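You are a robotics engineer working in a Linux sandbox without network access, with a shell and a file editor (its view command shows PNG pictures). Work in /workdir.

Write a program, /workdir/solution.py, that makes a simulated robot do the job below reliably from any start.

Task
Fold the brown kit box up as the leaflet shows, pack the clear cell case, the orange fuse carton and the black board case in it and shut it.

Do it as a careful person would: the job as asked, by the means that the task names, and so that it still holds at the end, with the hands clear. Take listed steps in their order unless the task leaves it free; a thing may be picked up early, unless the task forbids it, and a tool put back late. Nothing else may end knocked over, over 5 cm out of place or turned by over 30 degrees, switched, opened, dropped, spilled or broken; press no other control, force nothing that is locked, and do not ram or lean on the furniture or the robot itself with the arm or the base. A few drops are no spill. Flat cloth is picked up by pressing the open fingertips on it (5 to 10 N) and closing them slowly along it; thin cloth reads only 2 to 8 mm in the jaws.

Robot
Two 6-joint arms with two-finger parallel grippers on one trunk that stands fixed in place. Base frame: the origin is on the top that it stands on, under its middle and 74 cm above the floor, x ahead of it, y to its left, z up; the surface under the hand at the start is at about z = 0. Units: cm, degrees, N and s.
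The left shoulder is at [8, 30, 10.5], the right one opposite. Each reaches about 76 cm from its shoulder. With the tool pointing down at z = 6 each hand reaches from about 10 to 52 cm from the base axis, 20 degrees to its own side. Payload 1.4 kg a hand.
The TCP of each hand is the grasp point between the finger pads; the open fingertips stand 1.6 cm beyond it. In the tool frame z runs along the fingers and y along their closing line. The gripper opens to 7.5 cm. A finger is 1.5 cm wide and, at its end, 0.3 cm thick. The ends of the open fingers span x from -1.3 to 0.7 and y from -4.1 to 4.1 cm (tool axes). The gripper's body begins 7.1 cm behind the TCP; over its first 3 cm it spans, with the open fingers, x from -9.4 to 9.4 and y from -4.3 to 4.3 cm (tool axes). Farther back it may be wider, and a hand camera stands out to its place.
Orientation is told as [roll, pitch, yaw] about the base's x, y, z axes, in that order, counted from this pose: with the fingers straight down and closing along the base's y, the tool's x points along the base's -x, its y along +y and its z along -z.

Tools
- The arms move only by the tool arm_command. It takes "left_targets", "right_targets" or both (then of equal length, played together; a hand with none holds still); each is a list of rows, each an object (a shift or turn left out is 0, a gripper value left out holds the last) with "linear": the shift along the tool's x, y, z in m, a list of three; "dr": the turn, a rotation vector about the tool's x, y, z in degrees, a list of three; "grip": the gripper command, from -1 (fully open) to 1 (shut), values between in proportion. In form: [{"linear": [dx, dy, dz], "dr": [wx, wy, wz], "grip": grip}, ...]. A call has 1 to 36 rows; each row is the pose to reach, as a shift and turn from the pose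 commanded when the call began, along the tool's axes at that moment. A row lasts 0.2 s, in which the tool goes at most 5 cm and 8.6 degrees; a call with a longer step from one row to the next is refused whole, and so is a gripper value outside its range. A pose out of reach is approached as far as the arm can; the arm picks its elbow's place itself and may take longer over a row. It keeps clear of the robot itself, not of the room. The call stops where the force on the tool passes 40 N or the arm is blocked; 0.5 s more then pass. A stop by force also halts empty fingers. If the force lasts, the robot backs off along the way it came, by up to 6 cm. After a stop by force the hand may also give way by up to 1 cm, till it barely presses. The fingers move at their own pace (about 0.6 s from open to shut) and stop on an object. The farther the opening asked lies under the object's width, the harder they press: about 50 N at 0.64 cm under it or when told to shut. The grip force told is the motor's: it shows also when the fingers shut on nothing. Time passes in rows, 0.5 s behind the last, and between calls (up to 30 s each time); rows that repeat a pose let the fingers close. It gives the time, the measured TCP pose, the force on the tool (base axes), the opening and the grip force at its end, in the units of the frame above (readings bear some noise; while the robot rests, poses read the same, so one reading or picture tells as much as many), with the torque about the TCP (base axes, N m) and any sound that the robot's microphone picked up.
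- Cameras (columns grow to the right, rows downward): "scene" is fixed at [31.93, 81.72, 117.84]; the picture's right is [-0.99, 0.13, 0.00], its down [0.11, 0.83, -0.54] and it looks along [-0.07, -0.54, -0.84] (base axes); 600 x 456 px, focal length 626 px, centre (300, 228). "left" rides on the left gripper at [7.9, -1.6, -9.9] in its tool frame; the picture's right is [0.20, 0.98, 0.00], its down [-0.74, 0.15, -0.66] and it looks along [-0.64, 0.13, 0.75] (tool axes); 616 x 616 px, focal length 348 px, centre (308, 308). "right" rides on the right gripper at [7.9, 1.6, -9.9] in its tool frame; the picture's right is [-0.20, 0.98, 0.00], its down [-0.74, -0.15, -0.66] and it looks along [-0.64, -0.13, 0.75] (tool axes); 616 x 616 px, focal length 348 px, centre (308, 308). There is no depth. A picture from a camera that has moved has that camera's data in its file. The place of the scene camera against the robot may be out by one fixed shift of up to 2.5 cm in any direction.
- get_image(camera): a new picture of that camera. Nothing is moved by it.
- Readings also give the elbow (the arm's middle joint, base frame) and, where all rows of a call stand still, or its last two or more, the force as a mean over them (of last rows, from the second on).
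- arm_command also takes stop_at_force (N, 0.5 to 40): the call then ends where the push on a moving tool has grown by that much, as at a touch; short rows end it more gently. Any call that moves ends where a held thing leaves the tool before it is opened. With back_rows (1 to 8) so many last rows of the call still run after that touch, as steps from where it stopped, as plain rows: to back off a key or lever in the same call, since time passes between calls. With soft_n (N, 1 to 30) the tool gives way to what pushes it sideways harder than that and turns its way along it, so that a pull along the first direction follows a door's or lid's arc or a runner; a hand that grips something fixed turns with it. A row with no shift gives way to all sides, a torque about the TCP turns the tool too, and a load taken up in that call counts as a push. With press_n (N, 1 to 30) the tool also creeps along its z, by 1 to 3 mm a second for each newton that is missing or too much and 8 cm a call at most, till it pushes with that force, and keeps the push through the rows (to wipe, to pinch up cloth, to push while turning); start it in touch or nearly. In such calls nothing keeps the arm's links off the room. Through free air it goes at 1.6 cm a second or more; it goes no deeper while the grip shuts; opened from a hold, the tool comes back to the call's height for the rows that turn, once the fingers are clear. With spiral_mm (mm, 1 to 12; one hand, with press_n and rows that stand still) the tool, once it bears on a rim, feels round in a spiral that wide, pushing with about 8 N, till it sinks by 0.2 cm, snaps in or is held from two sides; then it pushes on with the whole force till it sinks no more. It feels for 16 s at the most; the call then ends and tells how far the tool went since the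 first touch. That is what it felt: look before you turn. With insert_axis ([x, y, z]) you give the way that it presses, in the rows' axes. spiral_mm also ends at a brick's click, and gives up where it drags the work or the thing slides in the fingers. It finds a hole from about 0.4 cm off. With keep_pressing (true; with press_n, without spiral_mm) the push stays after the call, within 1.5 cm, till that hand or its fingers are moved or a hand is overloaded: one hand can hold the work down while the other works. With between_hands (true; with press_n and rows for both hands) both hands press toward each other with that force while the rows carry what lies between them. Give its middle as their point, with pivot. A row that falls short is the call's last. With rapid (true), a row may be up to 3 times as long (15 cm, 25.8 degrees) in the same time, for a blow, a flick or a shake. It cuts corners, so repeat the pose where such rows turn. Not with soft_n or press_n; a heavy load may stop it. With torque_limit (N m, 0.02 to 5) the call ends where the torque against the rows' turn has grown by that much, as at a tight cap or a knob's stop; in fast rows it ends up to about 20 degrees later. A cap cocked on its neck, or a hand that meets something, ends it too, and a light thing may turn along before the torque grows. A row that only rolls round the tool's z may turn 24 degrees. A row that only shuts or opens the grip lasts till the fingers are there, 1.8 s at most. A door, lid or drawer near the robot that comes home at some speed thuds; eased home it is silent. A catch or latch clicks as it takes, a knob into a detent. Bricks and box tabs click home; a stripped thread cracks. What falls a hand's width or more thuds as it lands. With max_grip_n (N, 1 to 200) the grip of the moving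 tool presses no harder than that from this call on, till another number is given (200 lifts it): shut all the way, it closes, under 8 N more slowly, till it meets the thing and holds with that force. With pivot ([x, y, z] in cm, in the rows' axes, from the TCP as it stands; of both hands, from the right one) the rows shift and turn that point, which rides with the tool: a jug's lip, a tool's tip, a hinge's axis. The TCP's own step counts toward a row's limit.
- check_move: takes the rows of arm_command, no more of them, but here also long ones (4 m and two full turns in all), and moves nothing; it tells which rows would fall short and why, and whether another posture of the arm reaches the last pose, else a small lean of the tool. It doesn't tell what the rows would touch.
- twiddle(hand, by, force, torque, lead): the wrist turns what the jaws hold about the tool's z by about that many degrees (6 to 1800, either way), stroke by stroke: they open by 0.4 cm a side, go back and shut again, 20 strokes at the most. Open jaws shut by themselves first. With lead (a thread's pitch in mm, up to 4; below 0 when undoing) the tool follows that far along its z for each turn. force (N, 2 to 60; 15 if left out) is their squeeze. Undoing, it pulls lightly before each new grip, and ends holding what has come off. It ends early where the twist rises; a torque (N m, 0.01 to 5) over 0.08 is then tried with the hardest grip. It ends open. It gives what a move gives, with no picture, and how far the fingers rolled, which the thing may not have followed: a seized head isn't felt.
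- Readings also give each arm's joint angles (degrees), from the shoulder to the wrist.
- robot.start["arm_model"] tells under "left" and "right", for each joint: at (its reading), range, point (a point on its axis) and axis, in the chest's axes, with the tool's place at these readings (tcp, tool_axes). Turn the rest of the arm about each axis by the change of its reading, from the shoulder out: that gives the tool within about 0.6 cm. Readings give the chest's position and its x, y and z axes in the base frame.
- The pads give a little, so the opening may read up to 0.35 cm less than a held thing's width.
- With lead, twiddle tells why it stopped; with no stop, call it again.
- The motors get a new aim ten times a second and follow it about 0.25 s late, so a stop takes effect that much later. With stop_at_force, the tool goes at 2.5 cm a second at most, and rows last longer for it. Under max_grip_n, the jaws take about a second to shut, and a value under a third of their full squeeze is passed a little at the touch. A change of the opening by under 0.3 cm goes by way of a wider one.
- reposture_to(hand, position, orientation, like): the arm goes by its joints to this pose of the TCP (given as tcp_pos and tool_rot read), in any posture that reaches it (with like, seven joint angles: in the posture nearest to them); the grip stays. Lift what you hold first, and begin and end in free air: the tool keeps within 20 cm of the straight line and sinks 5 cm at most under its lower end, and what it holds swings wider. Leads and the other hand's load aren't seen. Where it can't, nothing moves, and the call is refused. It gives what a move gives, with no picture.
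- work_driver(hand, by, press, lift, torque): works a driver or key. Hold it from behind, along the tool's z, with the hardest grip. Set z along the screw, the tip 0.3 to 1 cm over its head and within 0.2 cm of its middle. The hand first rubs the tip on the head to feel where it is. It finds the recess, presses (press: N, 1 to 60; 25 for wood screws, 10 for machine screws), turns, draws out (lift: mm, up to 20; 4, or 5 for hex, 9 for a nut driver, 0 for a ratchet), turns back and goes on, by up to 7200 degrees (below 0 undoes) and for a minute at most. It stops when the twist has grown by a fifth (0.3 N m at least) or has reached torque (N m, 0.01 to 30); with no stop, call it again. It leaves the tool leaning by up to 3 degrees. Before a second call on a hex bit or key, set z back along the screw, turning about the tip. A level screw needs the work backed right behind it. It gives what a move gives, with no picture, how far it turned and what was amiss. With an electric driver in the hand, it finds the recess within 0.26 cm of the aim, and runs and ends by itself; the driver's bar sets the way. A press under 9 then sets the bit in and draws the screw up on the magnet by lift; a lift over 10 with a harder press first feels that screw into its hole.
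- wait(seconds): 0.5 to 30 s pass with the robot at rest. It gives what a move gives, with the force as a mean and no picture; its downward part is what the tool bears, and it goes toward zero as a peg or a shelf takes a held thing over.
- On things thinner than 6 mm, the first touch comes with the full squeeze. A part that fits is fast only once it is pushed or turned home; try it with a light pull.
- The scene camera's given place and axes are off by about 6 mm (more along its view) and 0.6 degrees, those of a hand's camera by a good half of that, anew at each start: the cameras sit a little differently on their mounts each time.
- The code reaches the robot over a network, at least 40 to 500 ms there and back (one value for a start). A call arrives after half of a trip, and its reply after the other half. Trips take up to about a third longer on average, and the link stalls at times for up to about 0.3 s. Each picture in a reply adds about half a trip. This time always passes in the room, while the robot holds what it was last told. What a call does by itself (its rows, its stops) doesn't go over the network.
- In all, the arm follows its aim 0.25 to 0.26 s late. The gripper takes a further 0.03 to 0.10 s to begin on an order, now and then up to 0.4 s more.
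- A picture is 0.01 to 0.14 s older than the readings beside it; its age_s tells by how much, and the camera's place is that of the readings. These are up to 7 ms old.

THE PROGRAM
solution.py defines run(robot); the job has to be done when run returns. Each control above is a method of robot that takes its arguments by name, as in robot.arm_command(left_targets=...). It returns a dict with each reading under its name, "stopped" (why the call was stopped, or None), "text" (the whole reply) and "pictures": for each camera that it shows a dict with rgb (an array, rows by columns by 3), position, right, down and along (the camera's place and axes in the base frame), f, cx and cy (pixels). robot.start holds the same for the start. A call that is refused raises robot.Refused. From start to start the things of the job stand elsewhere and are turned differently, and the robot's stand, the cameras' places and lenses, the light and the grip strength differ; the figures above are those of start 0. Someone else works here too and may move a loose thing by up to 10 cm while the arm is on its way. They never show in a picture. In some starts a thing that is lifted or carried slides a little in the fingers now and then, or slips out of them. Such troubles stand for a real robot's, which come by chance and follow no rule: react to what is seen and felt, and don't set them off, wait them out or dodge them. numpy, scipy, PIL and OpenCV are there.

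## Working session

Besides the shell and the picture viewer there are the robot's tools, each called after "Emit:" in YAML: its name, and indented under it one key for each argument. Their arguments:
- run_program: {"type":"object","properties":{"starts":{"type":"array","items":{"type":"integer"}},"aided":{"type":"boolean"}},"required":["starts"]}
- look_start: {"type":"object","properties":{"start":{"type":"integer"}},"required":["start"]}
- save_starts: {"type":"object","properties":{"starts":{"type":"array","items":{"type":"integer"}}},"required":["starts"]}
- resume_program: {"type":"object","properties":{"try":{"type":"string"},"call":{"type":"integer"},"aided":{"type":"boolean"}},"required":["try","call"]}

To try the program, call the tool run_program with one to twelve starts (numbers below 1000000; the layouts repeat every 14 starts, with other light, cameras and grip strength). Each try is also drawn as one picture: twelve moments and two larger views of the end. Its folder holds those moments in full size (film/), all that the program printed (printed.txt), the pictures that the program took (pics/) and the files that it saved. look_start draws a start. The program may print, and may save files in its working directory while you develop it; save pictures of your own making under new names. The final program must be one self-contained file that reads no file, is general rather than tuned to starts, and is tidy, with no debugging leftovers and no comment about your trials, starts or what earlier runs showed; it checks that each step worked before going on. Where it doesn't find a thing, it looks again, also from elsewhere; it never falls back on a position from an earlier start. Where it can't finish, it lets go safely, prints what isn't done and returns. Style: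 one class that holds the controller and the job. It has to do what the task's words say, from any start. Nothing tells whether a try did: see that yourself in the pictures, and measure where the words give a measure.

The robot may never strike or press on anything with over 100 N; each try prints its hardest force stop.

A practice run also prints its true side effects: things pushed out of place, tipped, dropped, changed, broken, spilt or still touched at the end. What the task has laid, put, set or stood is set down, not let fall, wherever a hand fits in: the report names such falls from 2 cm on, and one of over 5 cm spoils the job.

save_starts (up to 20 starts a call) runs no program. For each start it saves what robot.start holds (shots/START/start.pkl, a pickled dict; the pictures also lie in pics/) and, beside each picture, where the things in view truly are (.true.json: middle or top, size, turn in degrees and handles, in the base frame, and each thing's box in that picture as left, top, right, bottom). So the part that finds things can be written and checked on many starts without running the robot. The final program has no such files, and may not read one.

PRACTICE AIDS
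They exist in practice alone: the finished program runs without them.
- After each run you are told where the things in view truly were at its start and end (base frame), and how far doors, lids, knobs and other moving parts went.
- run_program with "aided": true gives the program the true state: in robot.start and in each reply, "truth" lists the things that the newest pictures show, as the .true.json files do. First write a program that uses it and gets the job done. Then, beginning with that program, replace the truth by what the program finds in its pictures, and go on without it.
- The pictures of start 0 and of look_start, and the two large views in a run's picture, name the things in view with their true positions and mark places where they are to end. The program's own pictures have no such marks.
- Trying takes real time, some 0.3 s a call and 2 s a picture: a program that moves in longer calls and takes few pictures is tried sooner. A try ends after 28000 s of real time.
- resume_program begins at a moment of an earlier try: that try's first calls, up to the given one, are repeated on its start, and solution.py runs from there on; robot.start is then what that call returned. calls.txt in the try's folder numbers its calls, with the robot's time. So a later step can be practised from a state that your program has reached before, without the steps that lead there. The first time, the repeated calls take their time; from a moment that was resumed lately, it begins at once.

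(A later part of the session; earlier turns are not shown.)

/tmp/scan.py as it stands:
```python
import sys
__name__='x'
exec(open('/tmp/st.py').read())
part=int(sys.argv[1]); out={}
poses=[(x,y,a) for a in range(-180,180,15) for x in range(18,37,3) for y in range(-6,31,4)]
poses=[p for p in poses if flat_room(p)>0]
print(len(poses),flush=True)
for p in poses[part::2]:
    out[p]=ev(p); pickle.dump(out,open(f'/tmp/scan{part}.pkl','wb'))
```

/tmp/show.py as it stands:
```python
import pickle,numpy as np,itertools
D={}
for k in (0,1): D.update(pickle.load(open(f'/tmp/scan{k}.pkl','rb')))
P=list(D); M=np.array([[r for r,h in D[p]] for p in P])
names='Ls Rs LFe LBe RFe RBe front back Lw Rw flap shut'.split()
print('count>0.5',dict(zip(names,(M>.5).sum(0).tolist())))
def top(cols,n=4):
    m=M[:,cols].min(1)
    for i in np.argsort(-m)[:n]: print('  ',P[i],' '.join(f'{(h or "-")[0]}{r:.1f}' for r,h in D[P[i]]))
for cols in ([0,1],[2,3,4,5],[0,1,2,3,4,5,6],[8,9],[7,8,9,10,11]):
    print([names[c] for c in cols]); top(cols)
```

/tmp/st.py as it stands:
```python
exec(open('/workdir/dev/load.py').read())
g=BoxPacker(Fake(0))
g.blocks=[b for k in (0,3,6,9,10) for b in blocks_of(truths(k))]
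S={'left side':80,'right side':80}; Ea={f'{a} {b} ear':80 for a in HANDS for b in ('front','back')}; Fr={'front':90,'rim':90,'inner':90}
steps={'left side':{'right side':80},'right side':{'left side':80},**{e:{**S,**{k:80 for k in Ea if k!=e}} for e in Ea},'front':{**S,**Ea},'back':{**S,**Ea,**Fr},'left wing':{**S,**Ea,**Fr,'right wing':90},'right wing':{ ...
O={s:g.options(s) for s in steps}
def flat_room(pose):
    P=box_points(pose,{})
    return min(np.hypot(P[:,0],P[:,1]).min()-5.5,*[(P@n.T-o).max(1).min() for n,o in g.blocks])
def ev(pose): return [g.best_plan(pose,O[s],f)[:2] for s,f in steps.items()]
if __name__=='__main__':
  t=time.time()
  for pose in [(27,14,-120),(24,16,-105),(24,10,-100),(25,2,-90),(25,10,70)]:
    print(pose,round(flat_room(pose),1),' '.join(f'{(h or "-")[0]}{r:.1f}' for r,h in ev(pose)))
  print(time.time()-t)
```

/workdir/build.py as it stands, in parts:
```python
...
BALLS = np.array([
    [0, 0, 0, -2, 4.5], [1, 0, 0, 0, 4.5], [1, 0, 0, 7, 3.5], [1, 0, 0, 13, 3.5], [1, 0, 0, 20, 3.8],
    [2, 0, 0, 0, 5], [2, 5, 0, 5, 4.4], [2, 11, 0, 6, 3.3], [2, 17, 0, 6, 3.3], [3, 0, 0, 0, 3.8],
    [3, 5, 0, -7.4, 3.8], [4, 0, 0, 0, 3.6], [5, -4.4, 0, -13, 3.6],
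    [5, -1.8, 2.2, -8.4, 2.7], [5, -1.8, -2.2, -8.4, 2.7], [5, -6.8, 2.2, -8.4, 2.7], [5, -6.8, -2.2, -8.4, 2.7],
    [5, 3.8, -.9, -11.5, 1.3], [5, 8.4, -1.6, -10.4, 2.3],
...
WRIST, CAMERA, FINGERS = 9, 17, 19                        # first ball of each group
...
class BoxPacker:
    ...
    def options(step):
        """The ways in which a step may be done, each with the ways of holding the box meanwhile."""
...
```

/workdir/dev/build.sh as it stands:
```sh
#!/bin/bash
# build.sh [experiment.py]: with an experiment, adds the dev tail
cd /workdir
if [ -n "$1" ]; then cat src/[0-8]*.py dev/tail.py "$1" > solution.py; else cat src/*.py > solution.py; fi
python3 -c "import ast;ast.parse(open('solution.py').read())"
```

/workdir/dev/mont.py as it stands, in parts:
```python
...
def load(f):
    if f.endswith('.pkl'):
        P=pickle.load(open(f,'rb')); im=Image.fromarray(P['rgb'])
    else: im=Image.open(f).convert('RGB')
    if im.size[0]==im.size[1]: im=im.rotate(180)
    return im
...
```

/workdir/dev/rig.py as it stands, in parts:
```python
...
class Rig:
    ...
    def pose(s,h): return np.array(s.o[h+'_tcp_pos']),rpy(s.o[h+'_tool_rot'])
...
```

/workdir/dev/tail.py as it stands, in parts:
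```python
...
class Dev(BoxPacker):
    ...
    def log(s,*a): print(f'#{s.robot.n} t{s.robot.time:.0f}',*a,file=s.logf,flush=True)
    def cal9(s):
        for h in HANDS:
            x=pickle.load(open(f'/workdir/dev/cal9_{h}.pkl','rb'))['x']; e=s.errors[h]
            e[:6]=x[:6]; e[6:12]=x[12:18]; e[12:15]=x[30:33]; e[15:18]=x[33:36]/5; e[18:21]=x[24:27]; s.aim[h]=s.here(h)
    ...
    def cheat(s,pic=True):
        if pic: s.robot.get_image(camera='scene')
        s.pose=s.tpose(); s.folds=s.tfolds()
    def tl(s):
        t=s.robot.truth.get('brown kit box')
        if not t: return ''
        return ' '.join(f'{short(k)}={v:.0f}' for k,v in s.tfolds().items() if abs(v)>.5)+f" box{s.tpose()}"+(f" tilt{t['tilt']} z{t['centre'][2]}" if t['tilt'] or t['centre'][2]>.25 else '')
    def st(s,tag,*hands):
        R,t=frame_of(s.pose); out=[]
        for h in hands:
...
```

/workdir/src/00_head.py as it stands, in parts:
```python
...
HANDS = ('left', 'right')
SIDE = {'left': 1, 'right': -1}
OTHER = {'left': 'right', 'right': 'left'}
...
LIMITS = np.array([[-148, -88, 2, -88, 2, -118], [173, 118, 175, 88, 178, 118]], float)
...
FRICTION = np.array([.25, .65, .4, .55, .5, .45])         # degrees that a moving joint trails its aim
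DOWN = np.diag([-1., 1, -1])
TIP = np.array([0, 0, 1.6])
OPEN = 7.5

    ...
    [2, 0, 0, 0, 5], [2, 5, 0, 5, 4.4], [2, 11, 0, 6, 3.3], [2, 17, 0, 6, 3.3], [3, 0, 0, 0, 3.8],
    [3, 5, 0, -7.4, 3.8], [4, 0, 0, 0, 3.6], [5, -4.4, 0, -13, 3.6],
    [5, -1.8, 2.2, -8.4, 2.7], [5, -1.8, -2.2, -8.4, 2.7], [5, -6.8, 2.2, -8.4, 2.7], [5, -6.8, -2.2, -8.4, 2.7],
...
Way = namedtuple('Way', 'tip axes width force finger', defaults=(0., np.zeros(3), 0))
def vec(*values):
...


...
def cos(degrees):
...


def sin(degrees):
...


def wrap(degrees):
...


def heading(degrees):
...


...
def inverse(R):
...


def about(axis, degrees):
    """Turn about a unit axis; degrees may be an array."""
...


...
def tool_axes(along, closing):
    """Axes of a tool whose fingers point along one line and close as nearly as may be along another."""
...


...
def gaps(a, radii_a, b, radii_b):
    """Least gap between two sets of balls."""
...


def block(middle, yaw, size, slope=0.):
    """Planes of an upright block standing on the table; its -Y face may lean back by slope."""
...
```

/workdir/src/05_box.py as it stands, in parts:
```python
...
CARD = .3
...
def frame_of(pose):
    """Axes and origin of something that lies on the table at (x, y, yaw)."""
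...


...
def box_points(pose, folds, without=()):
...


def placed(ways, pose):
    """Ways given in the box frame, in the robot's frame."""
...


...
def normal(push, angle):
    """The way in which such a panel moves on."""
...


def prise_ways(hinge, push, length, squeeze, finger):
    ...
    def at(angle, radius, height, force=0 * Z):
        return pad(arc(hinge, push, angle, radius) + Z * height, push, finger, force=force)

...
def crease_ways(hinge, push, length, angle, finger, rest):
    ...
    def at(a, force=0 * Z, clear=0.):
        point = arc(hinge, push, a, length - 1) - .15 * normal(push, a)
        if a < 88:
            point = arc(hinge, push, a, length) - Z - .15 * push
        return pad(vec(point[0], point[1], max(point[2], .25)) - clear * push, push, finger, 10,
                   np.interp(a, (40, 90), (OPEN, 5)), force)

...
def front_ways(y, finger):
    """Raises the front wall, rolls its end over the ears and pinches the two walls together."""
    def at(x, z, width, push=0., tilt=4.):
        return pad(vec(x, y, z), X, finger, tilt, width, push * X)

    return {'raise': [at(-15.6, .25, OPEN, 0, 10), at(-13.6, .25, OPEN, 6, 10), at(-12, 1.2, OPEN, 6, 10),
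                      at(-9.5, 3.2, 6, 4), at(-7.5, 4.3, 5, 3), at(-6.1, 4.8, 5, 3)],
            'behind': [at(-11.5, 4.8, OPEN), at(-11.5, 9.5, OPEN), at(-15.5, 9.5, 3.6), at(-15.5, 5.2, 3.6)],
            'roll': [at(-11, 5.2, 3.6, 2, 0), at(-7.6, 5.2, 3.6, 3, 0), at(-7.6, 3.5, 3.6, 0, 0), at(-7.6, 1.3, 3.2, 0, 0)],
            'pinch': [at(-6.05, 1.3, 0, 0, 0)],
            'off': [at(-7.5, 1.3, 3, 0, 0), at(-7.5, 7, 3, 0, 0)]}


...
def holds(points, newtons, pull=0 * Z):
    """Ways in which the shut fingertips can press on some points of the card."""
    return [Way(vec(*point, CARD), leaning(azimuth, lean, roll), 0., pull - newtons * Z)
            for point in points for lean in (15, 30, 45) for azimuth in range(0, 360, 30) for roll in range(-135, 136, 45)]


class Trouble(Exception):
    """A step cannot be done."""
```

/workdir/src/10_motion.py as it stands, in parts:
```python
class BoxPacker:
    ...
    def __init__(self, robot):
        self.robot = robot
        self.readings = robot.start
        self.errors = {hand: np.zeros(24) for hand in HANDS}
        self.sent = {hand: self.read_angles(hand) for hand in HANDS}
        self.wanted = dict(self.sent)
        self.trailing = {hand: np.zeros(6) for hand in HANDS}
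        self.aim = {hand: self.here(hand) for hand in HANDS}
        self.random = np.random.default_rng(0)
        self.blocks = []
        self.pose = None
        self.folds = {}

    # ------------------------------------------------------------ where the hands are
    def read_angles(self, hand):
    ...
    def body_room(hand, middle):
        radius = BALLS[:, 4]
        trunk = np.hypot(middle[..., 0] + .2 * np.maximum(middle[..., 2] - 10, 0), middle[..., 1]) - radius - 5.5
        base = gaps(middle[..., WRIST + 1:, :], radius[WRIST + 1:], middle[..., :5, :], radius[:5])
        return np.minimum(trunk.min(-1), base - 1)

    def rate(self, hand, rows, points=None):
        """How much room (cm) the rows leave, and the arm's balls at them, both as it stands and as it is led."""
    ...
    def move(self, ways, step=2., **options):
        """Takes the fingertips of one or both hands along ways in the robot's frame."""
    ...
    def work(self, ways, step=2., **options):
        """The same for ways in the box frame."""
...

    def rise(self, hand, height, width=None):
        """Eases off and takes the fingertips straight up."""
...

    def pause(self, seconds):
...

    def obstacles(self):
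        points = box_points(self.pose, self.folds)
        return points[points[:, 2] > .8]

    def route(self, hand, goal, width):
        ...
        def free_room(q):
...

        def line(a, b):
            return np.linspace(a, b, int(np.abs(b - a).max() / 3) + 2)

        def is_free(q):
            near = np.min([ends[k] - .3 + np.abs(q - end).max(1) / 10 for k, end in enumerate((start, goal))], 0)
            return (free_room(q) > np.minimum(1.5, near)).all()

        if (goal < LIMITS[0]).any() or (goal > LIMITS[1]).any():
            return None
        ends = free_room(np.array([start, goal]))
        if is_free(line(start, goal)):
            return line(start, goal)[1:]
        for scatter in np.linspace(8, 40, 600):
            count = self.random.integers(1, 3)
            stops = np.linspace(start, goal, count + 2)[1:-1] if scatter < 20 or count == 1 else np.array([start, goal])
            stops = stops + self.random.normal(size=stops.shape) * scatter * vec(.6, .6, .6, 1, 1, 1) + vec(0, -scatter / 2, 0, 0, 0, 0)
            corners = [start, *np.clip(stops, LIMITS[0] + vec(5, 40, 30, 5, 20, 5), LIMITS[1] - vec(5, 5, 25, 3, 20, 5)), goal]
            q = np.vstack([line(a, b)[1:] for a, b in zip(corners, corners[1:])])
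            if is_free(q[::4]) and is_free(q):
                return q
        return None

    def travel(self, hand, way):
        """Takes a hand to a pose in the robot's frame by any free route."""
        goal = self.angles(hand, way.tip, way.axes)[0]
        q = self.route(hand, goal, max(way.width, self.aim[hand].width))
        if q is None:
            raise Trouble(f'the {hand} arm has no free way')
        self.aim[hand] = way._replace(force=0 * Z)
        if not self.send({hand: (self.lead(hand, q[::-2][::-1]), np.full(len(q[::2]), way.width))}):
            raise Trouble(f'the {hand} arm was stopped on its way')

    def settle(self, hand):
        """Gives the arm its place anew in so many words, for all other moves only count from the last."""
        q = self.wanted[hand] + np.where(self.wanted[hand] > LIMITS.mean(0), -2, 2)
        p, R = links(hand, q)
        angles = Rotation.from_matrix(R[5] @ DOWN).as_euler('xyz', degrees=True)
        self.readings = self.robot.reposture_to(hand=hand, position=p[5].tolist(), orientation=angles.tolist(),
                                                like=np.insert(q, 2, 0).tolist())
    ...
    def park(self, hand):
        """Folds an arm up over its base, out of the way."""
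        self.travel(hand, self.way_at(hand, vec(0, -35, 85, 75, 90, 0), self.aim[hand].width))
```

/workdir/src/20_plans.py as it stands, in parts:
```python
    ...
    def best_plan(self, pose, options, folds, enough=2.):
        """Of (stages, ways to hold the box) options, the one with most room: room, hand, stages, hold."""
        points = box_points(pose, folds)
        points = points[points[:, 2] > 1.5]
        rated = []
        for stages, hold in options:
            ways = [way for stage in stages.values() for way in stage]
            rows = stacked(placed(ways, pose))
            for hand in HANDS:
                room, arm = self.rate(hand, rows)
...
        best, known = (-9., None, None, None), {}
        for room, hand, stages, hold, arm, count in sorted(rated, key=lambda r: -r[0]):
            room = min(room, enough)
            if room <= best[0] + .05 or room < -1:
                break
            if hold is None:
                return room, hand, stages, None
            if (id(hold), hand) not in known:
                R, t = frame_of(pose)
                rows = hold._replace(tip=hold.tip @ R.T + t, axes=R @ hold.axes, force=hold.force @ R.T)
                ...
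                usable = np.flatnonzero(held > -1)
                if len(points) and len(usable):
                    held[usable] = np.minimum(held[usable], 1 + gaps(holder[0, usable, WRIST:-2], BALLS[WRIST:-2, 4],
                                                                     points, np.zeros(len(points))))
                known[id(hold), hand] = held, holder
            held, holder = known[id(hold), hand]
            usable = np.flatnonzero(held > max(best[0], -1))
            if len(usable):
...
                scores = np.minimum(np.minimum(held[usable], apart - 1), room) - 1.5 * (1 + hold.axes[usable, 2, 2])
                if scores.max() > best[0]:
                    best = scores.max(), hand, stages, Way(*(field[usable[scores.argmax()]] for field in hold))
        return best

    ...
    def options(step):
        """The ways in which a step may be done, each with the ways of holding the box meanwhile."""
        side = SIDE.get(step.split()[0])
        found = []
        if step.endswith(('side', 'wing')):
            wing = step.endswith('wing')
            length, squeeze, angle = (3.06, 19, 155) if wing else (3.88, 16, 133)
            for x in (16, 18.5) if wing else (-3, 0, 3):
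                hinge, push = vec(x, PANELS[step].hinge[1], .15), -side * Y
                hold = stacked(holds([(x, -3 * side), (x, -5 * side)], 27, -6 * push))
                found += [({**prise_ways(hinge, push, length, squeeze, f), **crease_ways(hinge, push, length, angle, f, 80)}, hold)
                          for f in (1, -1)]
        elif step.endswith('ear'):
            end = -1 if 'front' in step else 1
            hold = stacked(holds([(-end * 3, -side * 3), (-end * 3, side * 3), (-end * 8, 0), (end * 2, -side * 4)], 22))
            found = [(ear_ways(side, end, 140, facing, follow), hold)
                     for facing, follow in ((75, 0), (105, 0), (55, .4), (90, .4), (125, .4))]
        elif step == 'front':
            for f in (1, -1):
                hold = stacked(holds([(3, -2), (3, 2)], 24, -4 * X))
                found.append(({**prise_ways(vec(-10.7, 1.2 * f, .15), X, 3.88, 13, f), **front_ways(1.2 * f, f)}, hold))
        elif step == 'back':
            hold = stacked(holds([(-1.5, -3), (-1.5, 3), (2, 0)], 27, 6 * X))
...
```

```bash
cd /workdir
python3 - <<'E'
s=open('src/00_head.py').read()
s=s.replace("[3, 5, 0, -7.4, 3.8]","[3, 5.5, 0, -7.4, 4.6]")
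open('src/00_head.py','w').write(s)
s=open('src/10_motion.py').read()
s=s.replace("np.hypot(middle[..., 0] + .2 * np.maximum(middle[..., 2] - 10, 0), middle[..., 1]) - radius - 5.5","np.hypot(middle[..., 0] + .2 * middle[..., 2], middle[..., 1]) - radius - np.interp(middle[..., 2], (8, 14), (5.5, 4))")
s=s.replace("base - 1)","base - .3)")
open('src/10_motion.py','w').write(s)
s=open('src/05_box.py').read()
s=s.replace("push, finger, force=force)","push, finger, 7, 4.5, force)")
s=s.replace("""finger, 10,
                   np.interp(a, (40, 90), (OPEN, 5)), force)""","finger, 10, 4.5, force)")
s=s.replace("at(-15.6, .25, OPEN, 0, 10), at(-13.6, .25, OPEN, 6, 10), at(-12, 1.2, OPEN, 6, 10),","at(-15.6, .25, 4.5, 0, 10), at(-13.6, .25, 4.5, 6, 10), at(-12, 1.2, 4.5, 6, 10),")
s=s.replace("at(-9.5, 3.2, 6, 4), at(-7.5, 4.3, 5, 3), at(-6.1, 4.8, 5, 3)]","at(-9.5, 3.2, 4.5, 4), at(-7.5, 4.3, 4.5, 3), at(-6.1, 4.8, 4.5, 3)]")
s=s.replace("for lean in (15, 30, 45) for azimuth in range(0, 360, 30) for roll in range(-135, 136, 45)]","for lean in (15, 30, 45) for azimuth in range(0, 360, 30) for roll in range(0, 360, 45)]")
open('src/05_box.py','w').write(s)
s=open('src/20_plans.py').read()
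s=s.replace("holds([(x, -3 * side), (x, -5 * side)], 27, -6 * push)","holds([(x + d, -5.5 * side) for d in (-2, 2)] + [(x, -3 * side), (x, -7 * side)], 27, -5 * push)")
s=s.replace("(3.06, 19, 155) if wing else (3.88, 16, 133)","(3.06, 18, 155) if wing else (3.88, 15, 133)")
s=s.replace("apart - 1)","apart - .5)")
s=s.replace("holds([(-end * 3, -side * 3), (-end * 3, side * 3), (-end * 8, 0), (end * 2, -side * 4)], 22)","holds([(-end * 3, -side * 4), (-end * 3, side * 3), (-end * 8.5, side * 3), (-end * 8.5, -side * 2), (end * 2, -side * 5)], 22)")
open('src/20_plans.py','w').write(s)
s=open('/tmp/st.py').read()
s=s.replace("def flat_room(pose):\n    P=box_points(pose,{})","def flat_room(pose,f={}):\n    P=box_points(pose,f)")
s=s.replace("def ev(pose): return [g.best_plan(pose,O[s],f)[:2] for s,f in steps.items()]","""def ev(pose):
    a,b=flat_room(pose),flat_room(pose,{**S,**Ea,**Fr})
    return [g.best_plan(pose,O[s],f)[:2] if (a if k<7 else b)>0 else (-9,None) for k,(s,f) in enumerate(steps.items())]""")
open('/tmp/st.py','w').write(s)
s=open('/tmp/scan.py').read()
s=s.replace("flat_room(p)>0","flat_room(p,{**S,**Ea,**Fr})>0").replace("range(18,37,3)","range(12,37,3)").replace("range(-6,31,4)","range(-3,31,3)")
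open('/tmp/scan.py','w').write(s)
E
export OMP_NUM_THREADS=1 OPENBLAS_NUM_THREADS=1; (python3 /tmp/scan.py 0 & python3 /tmp/scan.py 1; wait); python3 /tmp/show.py
```

```text
896
896
Still running in the background as job /tmp/bash_jobs.1000/07e20d45a0fe (pid 3409).
```

```bash
J=/tmp/bash_jobs.1000/07e20d45a0fe; cat $J/rc 2>/dev/null; cat $J/stdout $J/stderr; ps aux | grep scan.py | head -3
```

```text
0
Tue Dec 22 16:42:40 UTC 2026
896
896
count>0.5 {'Ls': 194, 'Rs': 231, 'LFe': 239, 'LBe': 206, 'RFe': 272, 'RBe': 236, 'front': 132, 'back': 83, 'Lw': 234, 'Rw': 141, 'flap': 389, 'shut': 108}
['Ls', 'Rs']
   (21, 6, 135) r1.7 l1.9 r1.9 r0.6 r0.8 --9.0 r-0.3 --9.0 --9.0 --9.0 --9.0 --9.0
   (24, 12, 165) r1.8 l1.6 r1.4 r1.8 --9.0 --9.0 l-1.0 --9.0 r-0.7 --9.0 --9.0 --9.0
   (21, 9, 150) r1.8 l1.6 r1.9 r0.5 l1.5 --9.0 l-0.5 --9.0 --9.0 --9.0 --9.0 --9.0
   (21, 6, 60) l1.5 r1.6 --9.0 l1.9 l1.4 l0.3 r1.6 --9.0 l1.4 --9.0 l0.8 --9.0
['LFe', 'LBe', 'RFe', 'RBe']
   (18, 15, 45) --9.0 r1.2 l0.7 l-0.1 l0.6 l1.1 l-1.1 --9.0 l1.7 --9.0 l-0.9 --9.0
   (21, 18, 60) --9.0 l0.4 l1.1 l-0.2 l1.9 l-0.3 r1.4 --9.0 l1.1 --9.0 l0.5 --9.0
   (21, 15, 60) l-0.9 l0.1 l0.7 l0.4 l1.9 l-0.3 r1.3 --9.0 l1.6 --9.0 l0.6 --9.0
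   (18, 9, 30) l0.1 r1.9 l0.2 l1.9 l-0.4 l1.9 --9.0 --9.0 l1.4 --9.0 --9.0 --9.0
['Ls', 'Rs', 'LFe', 'LBe', 'RFe', 'RBe', 'front']
   (24, 12, 75) l1.0 l-0.4 l0.6 l-0.2 l1.9 l-0.5 r1.8 --9.0 l0.7 --9.0 l0.8 --9.0
   (21, 6, 75) l0.5 r0.4 l0.7 l0.2 l0.3 l-0.6 r1.7 --9.0 --9.0 l-0.8 l1.0 l0.3
   (24, 6, -120) r-0.4 l1.6 l-0.8 l0.5 l1.9 l1.1 l-0.7 r0.3 --9.0 --9.0 r1.5 r1.7
   (24, 9, 75) l1.2 l-0.7 l0.8 l1.3 l0.3 l-0.8 r1.8 --9.0 l-0.2 --9.0 l0.9 l-0.8
['Lw', 'Rw']
   (33, 15, -150) --9.0 --9.0 --9.0 --9.0 --9.0 --9.0 --9.0 --9.0 r1.8 l1.9 r1.1 --9.0
   (36, 15, -150) --9.0 --9.0 --9.0 --9.0 --9.0 --9.0 --9.0 r0.2 r1.8 l1.8 l1.3 --9.0
   (33, 12, -150) --9.0 --9.0 --9.0 --9.0 --9.0 --9.0 --9.0 --9.0 r1.7 l1.9 r0.8 --9.0
   (30, 12, -150) --9.0 --9.0 --9.0 --9.0 --9.0 --9.0 --9.0 --9.0 r1.6 l1.8 l-0.1 --9.0
['back', 'Lw', 'Rw', 'flap', 'shut']
   (30, 18, -120) --9.0 --9.0 --9.0 --9.0 --9.0 --9.0 --9.0 r1.7 r1.1 l1.5 r1.4 r1.0
   (27, 21, -120) --9.0 --9.0 --9.0 --9.0 --9.0 --9.0 --9.0 r1.8 r1.0 l0.9 r1.3 r1.2
   (18, 24, -75) l0.6 --9.0 l1.9 l1.9 --9.0 l-1.2 --9.0 r1.8 l0.8 l1.2 r1.8 r1.7
   (30, 21, -120) --9.0 --9.0 --9.0 --9.0 --9.0 --9.0 --9.0 r1.8 r1.0 l1.5 r1.3 r0.7
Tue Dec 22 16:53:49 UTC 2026
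agent     3441  0.0  0.0   4320  2688 ?        S    17:08   0:00 grep scan.py
```

```bash
cd /workdir; cat >> /tmp/show.py <<'E'
print('=== two-station covers')
T=M[:,:7]; ok=np.flatnonzero(T.max(1)>0.5); res=[]
for i in ok:
    for j in ok:
        if T[i,:2].min()<0.3 and T[i,:2].max()<.8: continue
        if T[j,6]<.8: continue
        s=min(np.maximum(T[i,:6],T[j,:6]).min(),T[j,6])
        # sides first
        if T[i,:2].min()<s:
            s=min(s,max(T[i,:2].min(),min(T[i,:2].max(),T[j,2:6].min())))
        turn=abs((P[i][2]-P[j][2]+180)%360-180); t2=abs((P[j][2]+120+180)%360-180)
        res.append((s-.002*(turn+t2),s,i,j))
res.sort(reverse=True)
seen=set()
for _,s,i,j in res[:4000]:
    k=(P[i][2],P[j][2])
    if k in seen: continue
    seen.add(k); print(round(s,1),P[i],T[i].round(1).tolist(),P[j],T[j].round(1).tolist())
    if len(seen)>9: break
print('front+lid'); top([6,7,8,9,10,11]); top([6],3)
E
python3 /tmp/show.py | sed -n '/===/,$p'
```

```text
=== two-station covers
1.4 (24, 12, 165) [1.8, 1.6, 1.4, 1.8, -9.0, -9.0, -1.0] (21, 15, 90) [0.6, 1.2, 0.6, -9.0, 1.9, 1.9, 1.8]
1.4 (24, 12, 165) [1.8, 1.6, 1.4, 1.8, -9.0, -9.0, -1.0] (21, 15, 75) [-9.0, 0.8, 0.9, -9.0, 1.9, 1.9, 1.8]
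1.4 (24, 12, 165) [1.8, 1.6, 1.4, 1.8, -9.0, -9.0, -1.0] (18, 18, 60) [-9.0, 0.8, 0.5, -9.0, 1.9, 1.9, 1.6]
1.1 (21, 6, 60) [1.5, 1.6, -9.0, 1.9, 1.4, 0.3, 1.6] (21, 18, 75) [-9.0, 1.0, 1.1, -9.0, 1.9, 1.9, 1.8]
1.2 (21, 12, 150) [1.7, 1.2, 1.9, 1.8, 0.4, -9.0, 0.0] (21, 15, 90) [0.6, 1.2, 0.6, -9.0, 1.9, 1.9, 1.8]
0.9 (18, 15, -30) [1.0, 1.2, -9.0, 0.9, 1.0, 1.8, -9.0] (21, 30, -105) [0.3, -9.0, 1.9, 0.9, -0.8, -9.0, 1.3]
0.9 (18, 15, -30) [1.0, 1.2, -9.0, 0.9, 1.0, 1.8, -9.0] (24, 30, -75) [-9.0, -9.0, 1.9, -0.6, -9.0, -2.8, 1.1]
0.9 (21, 27, 150) [0.9, 1.4, 1.0, -9.0, -9.0, 1.8, -0.4] (18, 15, 150) [1.2, 1.0, 1.8, 1.0, 0.9, -9.0, 0.9]
0.9 (18, 15, -30) [1.0, 1.2, -9.0, 0.9, 1.0, 1.8, -9.0] (15, 30, -120) [-0.2, -9.0, 1.9, 0.5, -9.0, -9.0, 0.9]
1.2 (21, 12, 150) [1.7, 1.2, 1.9, 1.8, 0.4, -9.0, 0.0] (21, 15, 75) [-9.0, 0.8, 0.9, -9.0, 1.9, 1.9, 1.8]
front+lid
   (24, 15, -105) l-0.1 --9.0 l-0.5 l1.9 l-0.8 l1.4 l0.9 r1.9 r1.0 r0.6 r1.9 r1.7
   (24, 27, -90) l-0.9 --9.0 l0.4 l1.2 l-0.5 l0.1 l1.6 r1.4 l0.2 l1.2 l1.8 r1.7
   (24, 24, -105) l0.3 --9.0 l-0.5 l1.2 l0.6 l-0.1 l0.7 r1.7 r0.1 l0.6 r1.7 r1.7
   (24, 18, -105) l0.1 --9.0 l-0.5 l1.9 l-0.5 l1.2 l0.8 r1.8 r0.9 r0.1 r1.9 r1.7
   (24, 9, 75) l1.2 l-0.7 l0.8 l1.3 l0.3 l-0.8 r1.8 --9.0 l-0.2 --9.0 l0.9 l-0.8
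   (24, 15, 75) --9.0 l-0.1 l1.4 l-0.8 l1.9 l-0.5 r1.8 --9.0 l1.3 --9.0 l0.7 --9.0
   (21, 12, 75) l-0.2 l0.5 l0.7 --9.0 l1.9 l0.0 r1.8 --9.0 --9.0 l-0.8 l0.8 --9.0
```

```bash
cd /workdir
cat >> src/05_box.py <<'E'

# ---------------------------------------------------------------- the things to pack
Item = namedtuple('Item', 'size slot')                    # length, width, height; its Y in the box
ITEMS = {'clear cell case': Item(vec(7.4, 4.4, 2.3), 5.),
         'orange fuse carton': Item(vec(7.2, 3.2, 2.8), 0.),
         'black board case': Item(vec(7.7, 4.5, 2.2), -5.)}


def item_points(name, pose):
    """Points on the top of a thing that lies at (x, y, yaw)."""
    R, t = frame_of(pose)
    return np.array([(x, y, 1) for x in (-.5, -.17, .17, .5) for y in (-.5, 0, .5)]) * ITEMS[name].size @ R.T + t


def glide(corners, pivot, step=1.5, turn=5.):
    """Poses (x, y, yaw) along straight legs, turning about a point that lies on the thing's X axis."""
    corners = np.array([(*(vec(x, y, 0) + pivot * heading(yaw))[:2], yaw) for x, y, yaw in corners])
    poses = np.vstack([corners[:1]] + [
        np.linspace(a, b, 2 + int(max(np.linalg.norm((b - a)[:2]) / step, abs(b - a)[2] / turn)))[1:]
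        for a, b in zip(corners, corners[1:])])
    return poses - pivot * np.c_[cos(poses[:, 2]), sin(poses[:, 2]), 0 * poses[:, 2]]


def riding(way, poses):
    """A way that is fixed to a thing, at each of the thing's poses."""
    R, count = about(Z, poses[:, 2]), len(poses)
    return Way(R @ way.tip + poses * vec(1, 1, 0), R @ way.axes, np.full(count, way.width),
               np.tile(way.force, (count, 1)), np.zeros(count))

E
python3 - <<'E'
s=open('/workdir/src/10_motion.py').read()
s=s.replace("        self.folds = {}\n","        self.folds = {}\n        self.items = {}\n")
s=s.replace('''    def obstacles(self):
        points = box_points(self.pose, self.folds)
        return points[points[:, 2] > .8]
''','''    def obstacles(self, but=None):
        """Points on the standing parts of the box and on the things to pack."""
        points = [item_points(name, pose) for name, pose in self.items.items() if name != but]
        if self.pose is not None and but != 'box':
            points.append(box_points(self.pose, self.folds))
        points = np.vstack([np.zeros((0, 3))] + points)
        return points[points[:, 2] > .8]
''')
open('/workdir/src/10_motion.py','w').write(s)
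E
cat > src/40_shift.py <<'E'
    # ------------------------------------------------------------ moving the box and the things about
    def table_room(self, shape, poses, points):
        """Least gap, at each pose, between a thing's points and the trunk, the arms' bases, fixed things and points."""
        world = shape @ inverse(about(Z, poses[:, 2])) + (poses * vec(1, 1, 0))[:, None]
        gap = np.hypot(world[..., 0], world[..., 1]) - 5.5
        bases = np.hypot(world[..., 0] - 6, np.abs(world[..., 1]) - 30) - 5.5
        gap = np.where(shape[:, 2] > .8, np.minimum(gap, bases), gap)
        for normals, offsets in self.blocks:
            gap = np.minimum(gap, (world @ normals.T - offsets).max(-1))
        gap = gap.min(1)
        if len(points):
            gap = np.minimum(gap, gaps(world, np.zeros(len(shape)), points, np.zeros(len(points))) - .7)
        return gap

    def box_route(self, goal):
        """Poses that take the box to a goal with as much room as can be had on a short way."""
        shape, start = box_points((0, 0, 0), self.folds)[::2], self.pose
        things = self.obstacles('box') * vec(1, 1, 0)
        ends = self.table_room(shape, np.array([start, goal]), things)
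        turn, best = wrap(goal[2] - start[2]), (-np.inf, None)
        for attempt in range(300):
            end = vec(goal[0], goal[1], start[2] + turn - (360 * np.sign(turn) if abs(turn) > 130 and attempt % 2 else 0))
            stops = [start + (end - start) * self.random.random() + self.random.normal(size=3) * vec(6, 6, 15)
                     for _ in range(0 if attempt < 2 else 1 + attempt % 3 // 2)]
            poses = glide([start, *sorted(stops, key=lambda p: abs(p[2] - start[2])), end], 5)
            gone = np.arange(len(poses))
            needed = np.minimum(2.5, np.minimum(ends[0] + .2 * gone, ends[1] + .2 * gone[::-1]))
            score = 25 * min((self.table_room(shape, poses[::2], things) - needed[::2]).min(), 0) - len(poses)
            if score > best[0]:
                best = score, poses
            if attempt == 1 and best[0] == -len(best[1]):
                break
        return best[1]

    def box_grips(self):
        """Ways to take hold of the box: a standing side between the jaws, or else two fingertips on flat card."""
        standing = [SIDE[hand] for hand in HANDS if self.folds.get(hand + ' side', 0) > 55]
        if standing:
            return [Way(vec(0, 9.3 * side, 1.7), about(Y, lean) @ tool_axes(-Z, closing * Y), 3.5)
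                    for side in standing for closing in (1, -1) for lean in (0, 20, -20, 35, -35)]
        places = [(vec(x, y, CARD), X) for x, y in ((0, 11), (0, -11), (17, 10.2), (17, -10.2))]
        places += [(vec(x, 0, CARD), Y) for x in (-12.7, -8.3, 8.3, 23.5)]
        return [Way(place, about(line, lean) @ tool_axes(-Z, closing * line), OPEN, -12 * Z)
                for place, line in places for closing in (1, -1) for lean in (0, 20, -20)]

    def shift_box(self, goal):
        """Slides the box over the table to a pose, taking hold as often as it needs."""
        for _ in range(12):
            if np.linalg.norm((self.pose - goal)[:2]) < 1.2 and abs(wrap(self.pose[2] - goal[2])) < 3.5:
                return
            poses, best = self.box_route(goal), (0, None, None, None)
            for hand in HANDS:
                for grip in self.box_grips():
                    room = self.rate(hand, riding(grip, poses))[0]
                    room[0] = min(room[0], self.rate(hand, riding(grip._replace(tip=grip.tip + 5 * Z), poses[:1]))[0][0])
                    count = np.argmin(np.r_[room, 0] > .7)
                    score = count + min(room[:count].min(), 3) / 2 - 10 * (1 + grip.axes[2, 2]) if count > 1 else 0
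                    if score > best[0]:
                        best = score, hand, grip, poses[:count]
            if best[1] is None:
                raise Trouble('no hand can move the box')
            self.slide(*best[1:])
        raise Trouble('the box does not get to its place')

    def slide(self, hand, grip, poses):
        pinch = not grip.force.any()
        above = grip._replace(tip=grip.tip + 5 * Z, force=0 * Z)
        self.clear_away(OTHER[hand])
        self.travel(hand, placed([above], self.pose)[0])
        if not self.box_is_there(hand):
            return
        held = grip._replace(width=0.) if pinch else grip
        self.work({hand: [grip._replace(force=0 * Z), held, held]}, 1.5, max_grip_n=30)
        ways = [placed([held], pose)[0] for pose in poses[1:] - poses[0] + self.pose]
        if not pinch:
            start = placed([held], self.pose)
            ways = [way._replace(force=way.force + 5 * (way.tip - last.tip) / max(np.linalg.norm(way.tip - last.tip), .5))
                    for last, way in zip(start + ways, ways)]
        self.move({hand: ways + [ways[-1]._replace(force=held.force)]}, 1.5)
        self.pose = poses[-1] - poses[0] + self.pose
        self.work({hand: [grip._replace(force=0 * Z)] * 2 + [above]})
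        self.find_box(hand)

    def carry_plan(self, name, goal):
        """The hand, the grip and the poses on the way that take a thing to a goal, or None."""
        start, size, best = self.items[name], ITEMS[name].size, (.5, None)
        points = self.obstacles(name)
        tall, shape = points[points[:, 2] > 5], item_points(name, (0, 0, 0)) + 4 * Z
        for attempt in range(60):
            stop = (start + goal) / 2 + self.random.normal(size=3) * (attempt > 0) * (5 + attempt / 4)
            for turn in wrap(goal[2] - start[2]) + vec(0, 180, -180):
                stop[2] = start[2] + turn / 2
                poses = glide([start, stop, vec(goal[0], goal[1], start[2] + turn)], 0, 3, 8)
                if self.table_room(shape, poses, tall).min() < 1:
                    continue
                for hand in HANDS:
                    for closing in (1, -1):
                        for lean in (0, 15, -15, 28, -28):
                            grip = Way(Z * max(.8, size[2] - 1.6), about(Y, lean) @ tool_axes(-Z, closing * Y), size[1])
                            room = self.rate(hand, riding(grip, poses[[0, -1]]), tall)[0].min()
                            if room > best[0]:
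                                room = min(room, self.rate(hand, riding(grip._replace(tip=grip.tip + 5.5 * Z), poses), tall)[0].min())
                            score = min(room, 2) - abs(lean) / 60 - len(poses) / 200
                            if score > best[0]:
                                best = score, (hand, grip, poses)
            if best[0] > 1 - attempt / 40 and best[1]:
                break
        return best[1]

    def carry(self, name, goal, floor=0., spread_=3.):
        """Picks a thing up and sets it down at a goal; tells whether it was still in the jaws there."""
        plan = self.carry_plan(name, goal)
        if plan is None:
            raise Trouble(f'no hand can carry the {name}')
        hand, grip, poses = plan

        def at(pose, height, width):
            return placed([grip._replace(tip=grip.tip + height * Z, width=width)], pose)[0]

        self.clear_away(OTHER[hand])
        self.travel(hand, at(poses[0], 5.5, OPEN))
        self.move({hand: [at(poses[0], 0, OPEN)]})
        self.move({hand: [at(poses[0], 0, 0)] * 2}, max_grip_n=25)
        self.move({hand: [at(pose, 5.5, 0) for pose in poses] + [at(poses[-1], floor, 0)]}, 2.5)
        self.move({hand: [at(poses[-1], floor, grip.width + spread_), at(poses[-1], 6, grip.width + spread_)]})
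        self.items[name] = poses[-1]

    def clear_away(self, hand):
        if np.abs(self.wanted[hand] - PARKED).max() > 5:
            self.park(hand)

E
sed -i 's/self.way_at(hand, vec(0, -35, 85, 75, 90, 0), self.aim\[hand\].width)/self.way_at(hand, PARKED, self.aim[hand].width)/' src/10_motion.py
sed -i 's/^OPEN = 7.5/OPEN = 7.5\nPARKED = np.array([0, -42, 95, 78, 90, 0.])/' src/00_head.py
cat >> dev/tail.py <<'E'
    # stand-ins for the eyes
    def cheat_all(s):
        s.cheat(); T=s.robot.truth
        s.items={n:vec(*T[n]['centre'][:2],T[n]['yaw']+90) for n in ITEMS if n in T}
        s.blocks=[block(T[n]['centre'],T[n]['yaw'],T[n]['size'],sl) for n,sl in (('leaflet',22),('parts bin',0)) if n in T]
    def box_is_there(s,hand): return True
    def find_box(s,hand):
        want=s.pose
        if not hasattr(s.robot.r,'dry'): s.cheat()
        s.log('found',hand,'wanted',want,s.tl())
    def begin(s):
        s.cal9(); s.cheat_all()
        for h in HANDS:
            s.rise(h,13); s.park(h); s.settle(h)
    def take(s,step):
        f={k:v for k,v in s.folds.items() if k!=step}
        room,hand,stages,hold=s.best_plan(s.pose,s.options(step),f)
        s.log('PLAN',step,round(room,1),hand,None if hold is None else (hold.tip,hold.axes[:,2]),next(iter(stages.values()))[0].finger)
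        o=OTHER[hand]; s.clear_away(hand); s.hold=hold
        if hold is not None:
            up=hold._replace(tip=hold.tip+5*Z,force=0*Z); s.travel(o,placed([up],s.pose)[0])
            s.work({o:[up._replace(tip=hold.tip+Z),hold._replace(force=0*Z),hold._replace(force=hold.force*Z)]},1.2); s.st('hold',o)
        first=next(iter(stages.values()))[0]
        s.travel(hand,placed([first._replace(tip=vec(*first.tip[:2],max(6,first.tip[2])))],s.pose)[0])
        return hand,o,stages
    def done(s,hand,**folds):
        s.rise(hand,8); s.rise(OTHER[hand],7); s.park(hand)
        if hasattr(s.robot.r,'dry'): s.folds.update(folds)
        else: s.cheat()
        s.log('DONE',s.tl())
    def prise(s,h,o,S):
        s.work({h:S['down']},1.5); s.work({h:S['bite'],o:[s.hold]},.5); s.st('bite',h)
        s.work({h:S['lift']},.1); s.st('lift',h); s.pause(4); s.st('held',h)
        s.work({h:S['let go'],o:[s.hold._replace(force=s.hold.force*Z)]},1.5); s.st('let go',h)
    def crease(s,h,S,t):
        s.work({h:S['sweep']},.5); s.st('sweep',h); s.pause(t); s.work({h:S['back']},1); s.st('back',h)
E
cat > exp/e2.py <<'E'

def run(robot):
    g=Dev(robot); g.begin()
    g.carry('orange fuse carton',vec(18,50,90)); g.carry('clear cell case',vec(14,-52,120)) if 0 else g.carry('clear cell case',vec(25,-45,120))
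    g.shift_box(vec(24,12,165))
    for step in ('left side','right side'):
        h,o,S=g.take(step); g.prise(h,o,S); g.crease(h,S,10); g.done(h,**{step:80})
    for step in ('left front ear','left back ear'):
        h,o,S=g.take(step); g.work({h:S['down']}); g.crease(h,S,7); g.done(h,**{step:80})
    g.shift_box(vec(21,15,90))
    for step in ('right front ear','right back ear'):
        h,o,S=g.take(step); g.work({h:S['down']}); g.crease(h,S,7); g.done(h,**{step:80})
E
dev/build.sh exp/e2.py; export OMP_NUM_THREADS=1; time python3 dev/dry.py 9 2>&1 | tail -5; grep -E 'PLAN|found' /tmp/dry/log.txt | cut -c1-150
```

```text
    s.travel(hand,placed([first._replace(tip=vec(*first.tip[:2],max(6,first.tip[2])))],s.pose)[0])
    ~~~~~~~~^^^^^^^^^^^^^^^^^^^^^^^^^^^^^^^^^^^^^^^^^^^^^^^^^^^^^^^^^^^^^^^^^^^^^^^^^^^^^^^^^^^^^^
  File "/workdir/solution.py", line 607, in travel
    raise Trouble(f'the {hand} arm has no free way')
<run_path>.Trouble: the left arm has no free way
#27 t83 found right wanted [  24.   12. -195.]  box[  20.9  -14.1 -131. ]
#27 t83 PLAN left side 1.9 right (array([ 5. , -5.5,  0.3]), array([-0.1,  0.2, -1. ])) -1
#42 t135 PLAN right side 1.2 left (array([5. , 5.5, 0.3]), array([-0.2, -0.4, -0.9])) 1
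#57 t188 PLAN left front ear 1.9 left (array([8.5, 3. , 0.3]), array([-0.3,  0. , -1. ])) 0
#67 t221 PLAN left back ear 1.9 right (array([-3. , -4. ,  0.3]), array([ 0.2,  0.1, -1. ])) 0
#82 t273 found left wanted [  21.   15. -270.]  box[  20.9  -14.1 -131. ]
#82 t273 PLAN right front ear 1.9 left (array([3. , 4. , 0.3]), array([ 0.1, -0.2, -1. ])) 0
real	0m7.769s
user	0m5.844s
sys	0m1.726s
```

```bash
cd /workdir && python3 - <<'E'
s=open('src/10_motion.py').read()
a=s.index("        def line(a, b):"); b=s.index("    def travel(self")
s=s[:a]+'''        def line(a, b):
            return np.linspace(a, b, int(np.abs((b - a) * SWING).max() / 2.5) + 2)[1:]

        def free_part(q):
            near = np.min([ends[k] - .3 + np.abs((q - end) * SWING).max(1) / 15 for k, end in enumerate((start, goal))], 0)
            return np.argmin(np.r_[free_room(q) > np.minimum(1.5, near), False])

        def grow(tree, toward):
            nearest = min(tree, key=lambda branch: np.abs((branch[-1] - toward) * SWING).sum())
            q = line(nearest[-1], toward)
            count = free_part(q)
            count = count if count == len(q) else count - 2
            if count > 0:
                tree.append(nearest + [q[count - 1]])
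            return count == len(q)

        if (goal < LIMITS[0]).any() or (goal > LIMITS[1]).any():
            return None
        ends, trees = free_room(np.array([start, goal])), ([[start]], [[goal]])
        met = grow(trees[0], goal)
        for attempt in range(1500):
            if met:
                break
            first, second = trees[attempt % 2], trees[1 - attempt % 2]
            toward = first[self.random.integers(len(first))][-1] + self.random.normal(size=6) * 12 / SWING - vec(0, 8, 0, 0, 0, 0)
            grow(first, np.clip(toward, LIMITS[0] + vec(5, 35, 25, 5, 20, 3), LIMITS[1] - vec(5, 5, 15, 3, 20, 3)))
            met = grow(second, first[-1][-1])
        if not met:
            return None
        corners, path = trees[0][-1] + trees[1][-1][::-1], [start]
        while len(corners) > 1:
            reach = next((k for k in range(len(corners) - 1, 1, -1)
                          if free_part(line(corners[0], corners[k])) == len(line(corners[0], corners[k]))), 1)
            path.extend(line(corners[0], corners[reach]))
            corners = corners[reach:]
        return np.array(path[1:])

'''+s[b:]
open('src/10_motion.py','w').write(s)
s=open('src/00_head.py').read()
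s=s.replace("DOWN = np.diag","SWING = np.array([1, 1, 1, .6, .6, .4])                   # how much a degree of each joint moves the hand\nDOWN = np.diag")
open('src/00_head.py','w').write(s)
E
dev/build.sh exp/e2.py; export OMP_NUM_THREADS=1; time python3 dev/dry.py 9 2>&1 | tail -5; grep -E 'PLAN|found' /tmp/dry/log.txt | cut -c1-150 | tail -2
```

```text
    s.travel(hand,placed([first._replace(tip=vec(*first.tip[:2],max(6,first.tip[2])))],s.pose)[0])
    ~~~~~~~~^^^^^^^^^^^^^^^^^^^^^^^^^^^^^^^^^^^^^^^^^^^^^^^^^^^^^^^^^^^^^^^^^^^^^^^^^^^^^^^^^^^^^^
  File "/workdir/solution.py", line 623, in travel
    raise Trouble(f'the {hand} arm has no free way')
<run_path>.Trouble: the left arm has no free way
#81 t275 found left wanted [  21.   15. -270.]  box[  20.9  -14.1 -131. ]
#81 t275 PLAN right front ear 1.9 left (array([3. , 4. , 0.3]), array([ 0.1, -0.2, -1. ])) 0
real	0m10.905s
user	0m9.283s
sys	0m1.543s
```

```bash
cd /workdir && sed 's/^        met = grow(trees\[0\], goal)/        met = grow(trees[0], goal); met or print(hand,start,goal,ends)/' solution.py > /tmp/s.py && cp /tmp/s.py solution.py && python3 dev/dry.py 9 2>&1 | grep -E '^(left|right)'
```

```text
left [42.7 26.  78.5 74.3 88.3 41.9] [  0. -42.  95.  78.  90.   0.] [-4.   5.5]
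right [  0. -42.  95.  78.  90.   0.] [78.8 60.5 24.8 87.1 99.5  5.4] [8.5 2.4]
left [  0. -42.  95.  78.  90.   0.] [ 48.   23.6  84.   70.9  87.3 -57.8] [-0.1 -3. ]
```

```bash
cd /workdir && python3 - <<'E'
s=open('src/20_plans.py').read()
s=s.replace("rated.append((room.min(), hand, stages, hold, arm[:, :, WRIST:].reshape(-1, 3), 2 * len(ways)))","rated.append((room.min(), hand, stages, hold, arm))")
s=s.replace("for room, hand, stages, hold, arm, count in","for room, hand, stages, hold, arm in")
s=s.replace("                apart = gaps(holder[:, usable], BALLS[:, 4], arm, np.tile(BALLS[WRIST:, 4], count)).min(0)\n",
"""                radii = np.tile(BALLS[:, 4], arm.shape[1])
                apart = np.min([gaps(holder[k, usable], BALLS[:, 4], arm[k].reshape(-1, 3), radii) for k in (0, 1)], 0)
""")
open('src/20_plans.py','w').write(s)
E
dev/build.sh exp/e2.py; export OMP_NUM_THREADS=1; time python3 dev/dry.py 9 2>&1 | tail -5; grep -E 'PLAN|found' /tmp/dry/log.txt | cut -c1-150 | tail -6
```

```text
#41 t145 PLAN right side 1.3 left (array([3. , 3. , 0.3]), array([-0.1, -0.2, -1. ])) 1
#56 t201 PLAN left front ear 1.9 right (array([ 3. , -4. ,  0.3]), array([ 0. ,  0.3, -1. ])) 0
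#67 t241 PLAN left back ear 1.9 right (array([-3. , -4. ,  0.3]), array([ 0.2,  0.1, -1. ])) 0
#81 t289 found left wanted [  21.   15. -270.]  box[  20.9  -14.1 -131. ]
#81 t289 PLAN right front ear 1.2 left (array([-2. ,  5. ,  0.3]), array([ 0.4, -0.2, -0.9])) 0
#92 t332 PLAN right back ear 1.9 left (array([-3. ,  4. ,  0.3]), array([ 0.2, -0.1, -1. ])) 0
real	0m5.879s
user	0m4.998s
sys	0m0.861s
```

Emit:
run_program:
  starts: [9]
  aided: true

```text
start 9: the program ran to its end; ended at 408 s after 103 calls; force stops 0; side effects: kit cells on the floor; kit fuse on the floor; kit fuse was dropped, not set down; picture: runs/025_start9/film.png
truly, at the start (base frame, cm): brown kit box middle [20.9, -14.1, 0.2], turned 139.0 degrees; clear cell case middle [0.9, -11.5, 1.2], turned 148.0 degrees; brown kit box inside top [20.8, -14.3, 0.3], turned 139.0 degrees; orange fuse carton middle [20.2, 21.5, 1.4], turned -114.0 degrees; black board case middle [10.8, -47.2, 1.1], turned 38.0 degrees; parts bin middle [53.5, 35.0, 6.3], turned -90.0 degrees; brown kit box left side middle [29.2, -21.5, 0.2], turned to 0.0 degrees (shut 90.0, open 0.0); brown kit box left front ear middle [34.8, -15.1, 0.2], turned to 0.0 degrees (shut 90.0, open 0.0); brown kit box left back ear middle [23.7, -27.7, 0.2], turned to 0.0 degrees (shut 90.0, open 0.0); leaflet middle [54.7, -15.6, 13.3], turned -85.0 degrees; brown kit box left lid wing middle [17.6, -33.2, 0.2], turned to 0.0 degrees (shut 90.0, open 0.0); brown kit box front wall middle [26.4, -7.8, 0.2], turned to -0.0 degrees (shut 90.0, open 0.0); brown kit box back wall middle [15.3, -20.4, 0.2], turned to -0.0 degrees (shut 90.0, open 0.0); brown kit box wall top middle [27.9, -6.1, 0.2], turned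 to -0.0 degrees (shut 90.0, open 0.0); brown kit box inner wall middle [29.4, -4.4, 0.2], turned to 0.0 degrees (shut 90.0, open 0.0); brown kit box lid middle [10.2, -26.3, 0.2], turned to -0.0 degrees (shut 90.0, open 0.0)
truly, at the end (base frame, cm): brown kit box middle [17.3, 5.0, 0.2], turned 128.0 degrees; brown kit box inside top [17.1, 4.9, 0.3], turned 128.0 degrees; black board case middle [10.8, -47.2, 1.1], turned 38.0 degrees; brown kit box right side middle [10.5, 13.8, 0.2], turned to 0.1 degrees (shut 90.0, open 0.0); brown kit box front wall middle [23.9, 10.1, 0.2], turned to 0.1 degrees (shut 90.0, open 0.0); brown kit box right front ear middle [17.2, 19.0, 0.2], turned to 0.0 degrees (shut 90.0, open 0.0); brown kit box wall top middle [25.7, 11.5, 0.2], turned to -0.2 degrees (shut 90.0, open 0.0); brown kit box inner wall middle [27.5, 12.9, 0.2], turned to 0.3 degrees (shut 90.0, open 0.0); brown kit box back wall middle [10.6, -0.1, 0.2], turned to 0.0 degrees (shut 90.0, open 0.0); brown kit box right back ear middle [3.9, 8.7, 0.2], turned to 0.2 degrees (shut 90.0, open 0.0); brown kit box left side middle [24.0, -3.8, 0.2], turned to 0.2 degrees (shut 90.0, open 0.0); brown kit box left back ear middle [17.4, -8.8, 0.2], turned to 0.4 degrees (shut 90.0, open 0.0); brown kit box lid middle [4.4, -4.9, 0.2], turned to -0.0 degrees (shut 90.0, open 0.0); brown kit box right lid wing middle [-2.0, 3.0, 0.2], turned to 0.0 degrees (shut 90.0, open 0.0); brown kit box left lid wing middle [10.4, -13.1, 0.2], turned to 0.1 degrees (shut 90.0, open 0.0); brown kit box lid flap middle [-1.5, -9.4, 0.2], turned to -0.0 degrees (shut 90.0, open 0.0)
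truly, parts that move: brown kit box left side turns from 90 (shut) to 0 (open) degrees: 0 at the start, 0 to 0.2 on the way, 0.2 at the end; brown kit box left front ear turns from 90 (shut) to 0 (open) degrees: 0 at the start, 0 to 0.3 on the way, 0.3 at the end; brown kit box left back ear turns from 90 (shut) to 0 (open) degrees: 0 at the start, 0 to 0.4 on the way, 0.4 at the end; brown kit box left lid wing turns from 90 (shut) to 0 (open) degrees: 0 at the start, 0 to 0.1 on the way, 0.1 at the end; brown kit box front wall turns from 90 (shut) to 0 (open) degrees: -0 at the start, -0.1 to 0.1 on the way, 0.1 at the end; brown kit box back wall turns from 90 (shut) to 0 (open) degrees: -0 at the start, -0 to 0.1 on the way, 0 at the end; brown kit box wall top turns from 90 (shut) to 0 (open) degrees: -0 at the start, -0.3 to -0 on the way, -0.2 at the end; brown kit box inner wall turns from 90 (shut) to 0 (open) degrees: 0 at the start, 0 to 0.5 on the way, 0.3 at the end
```

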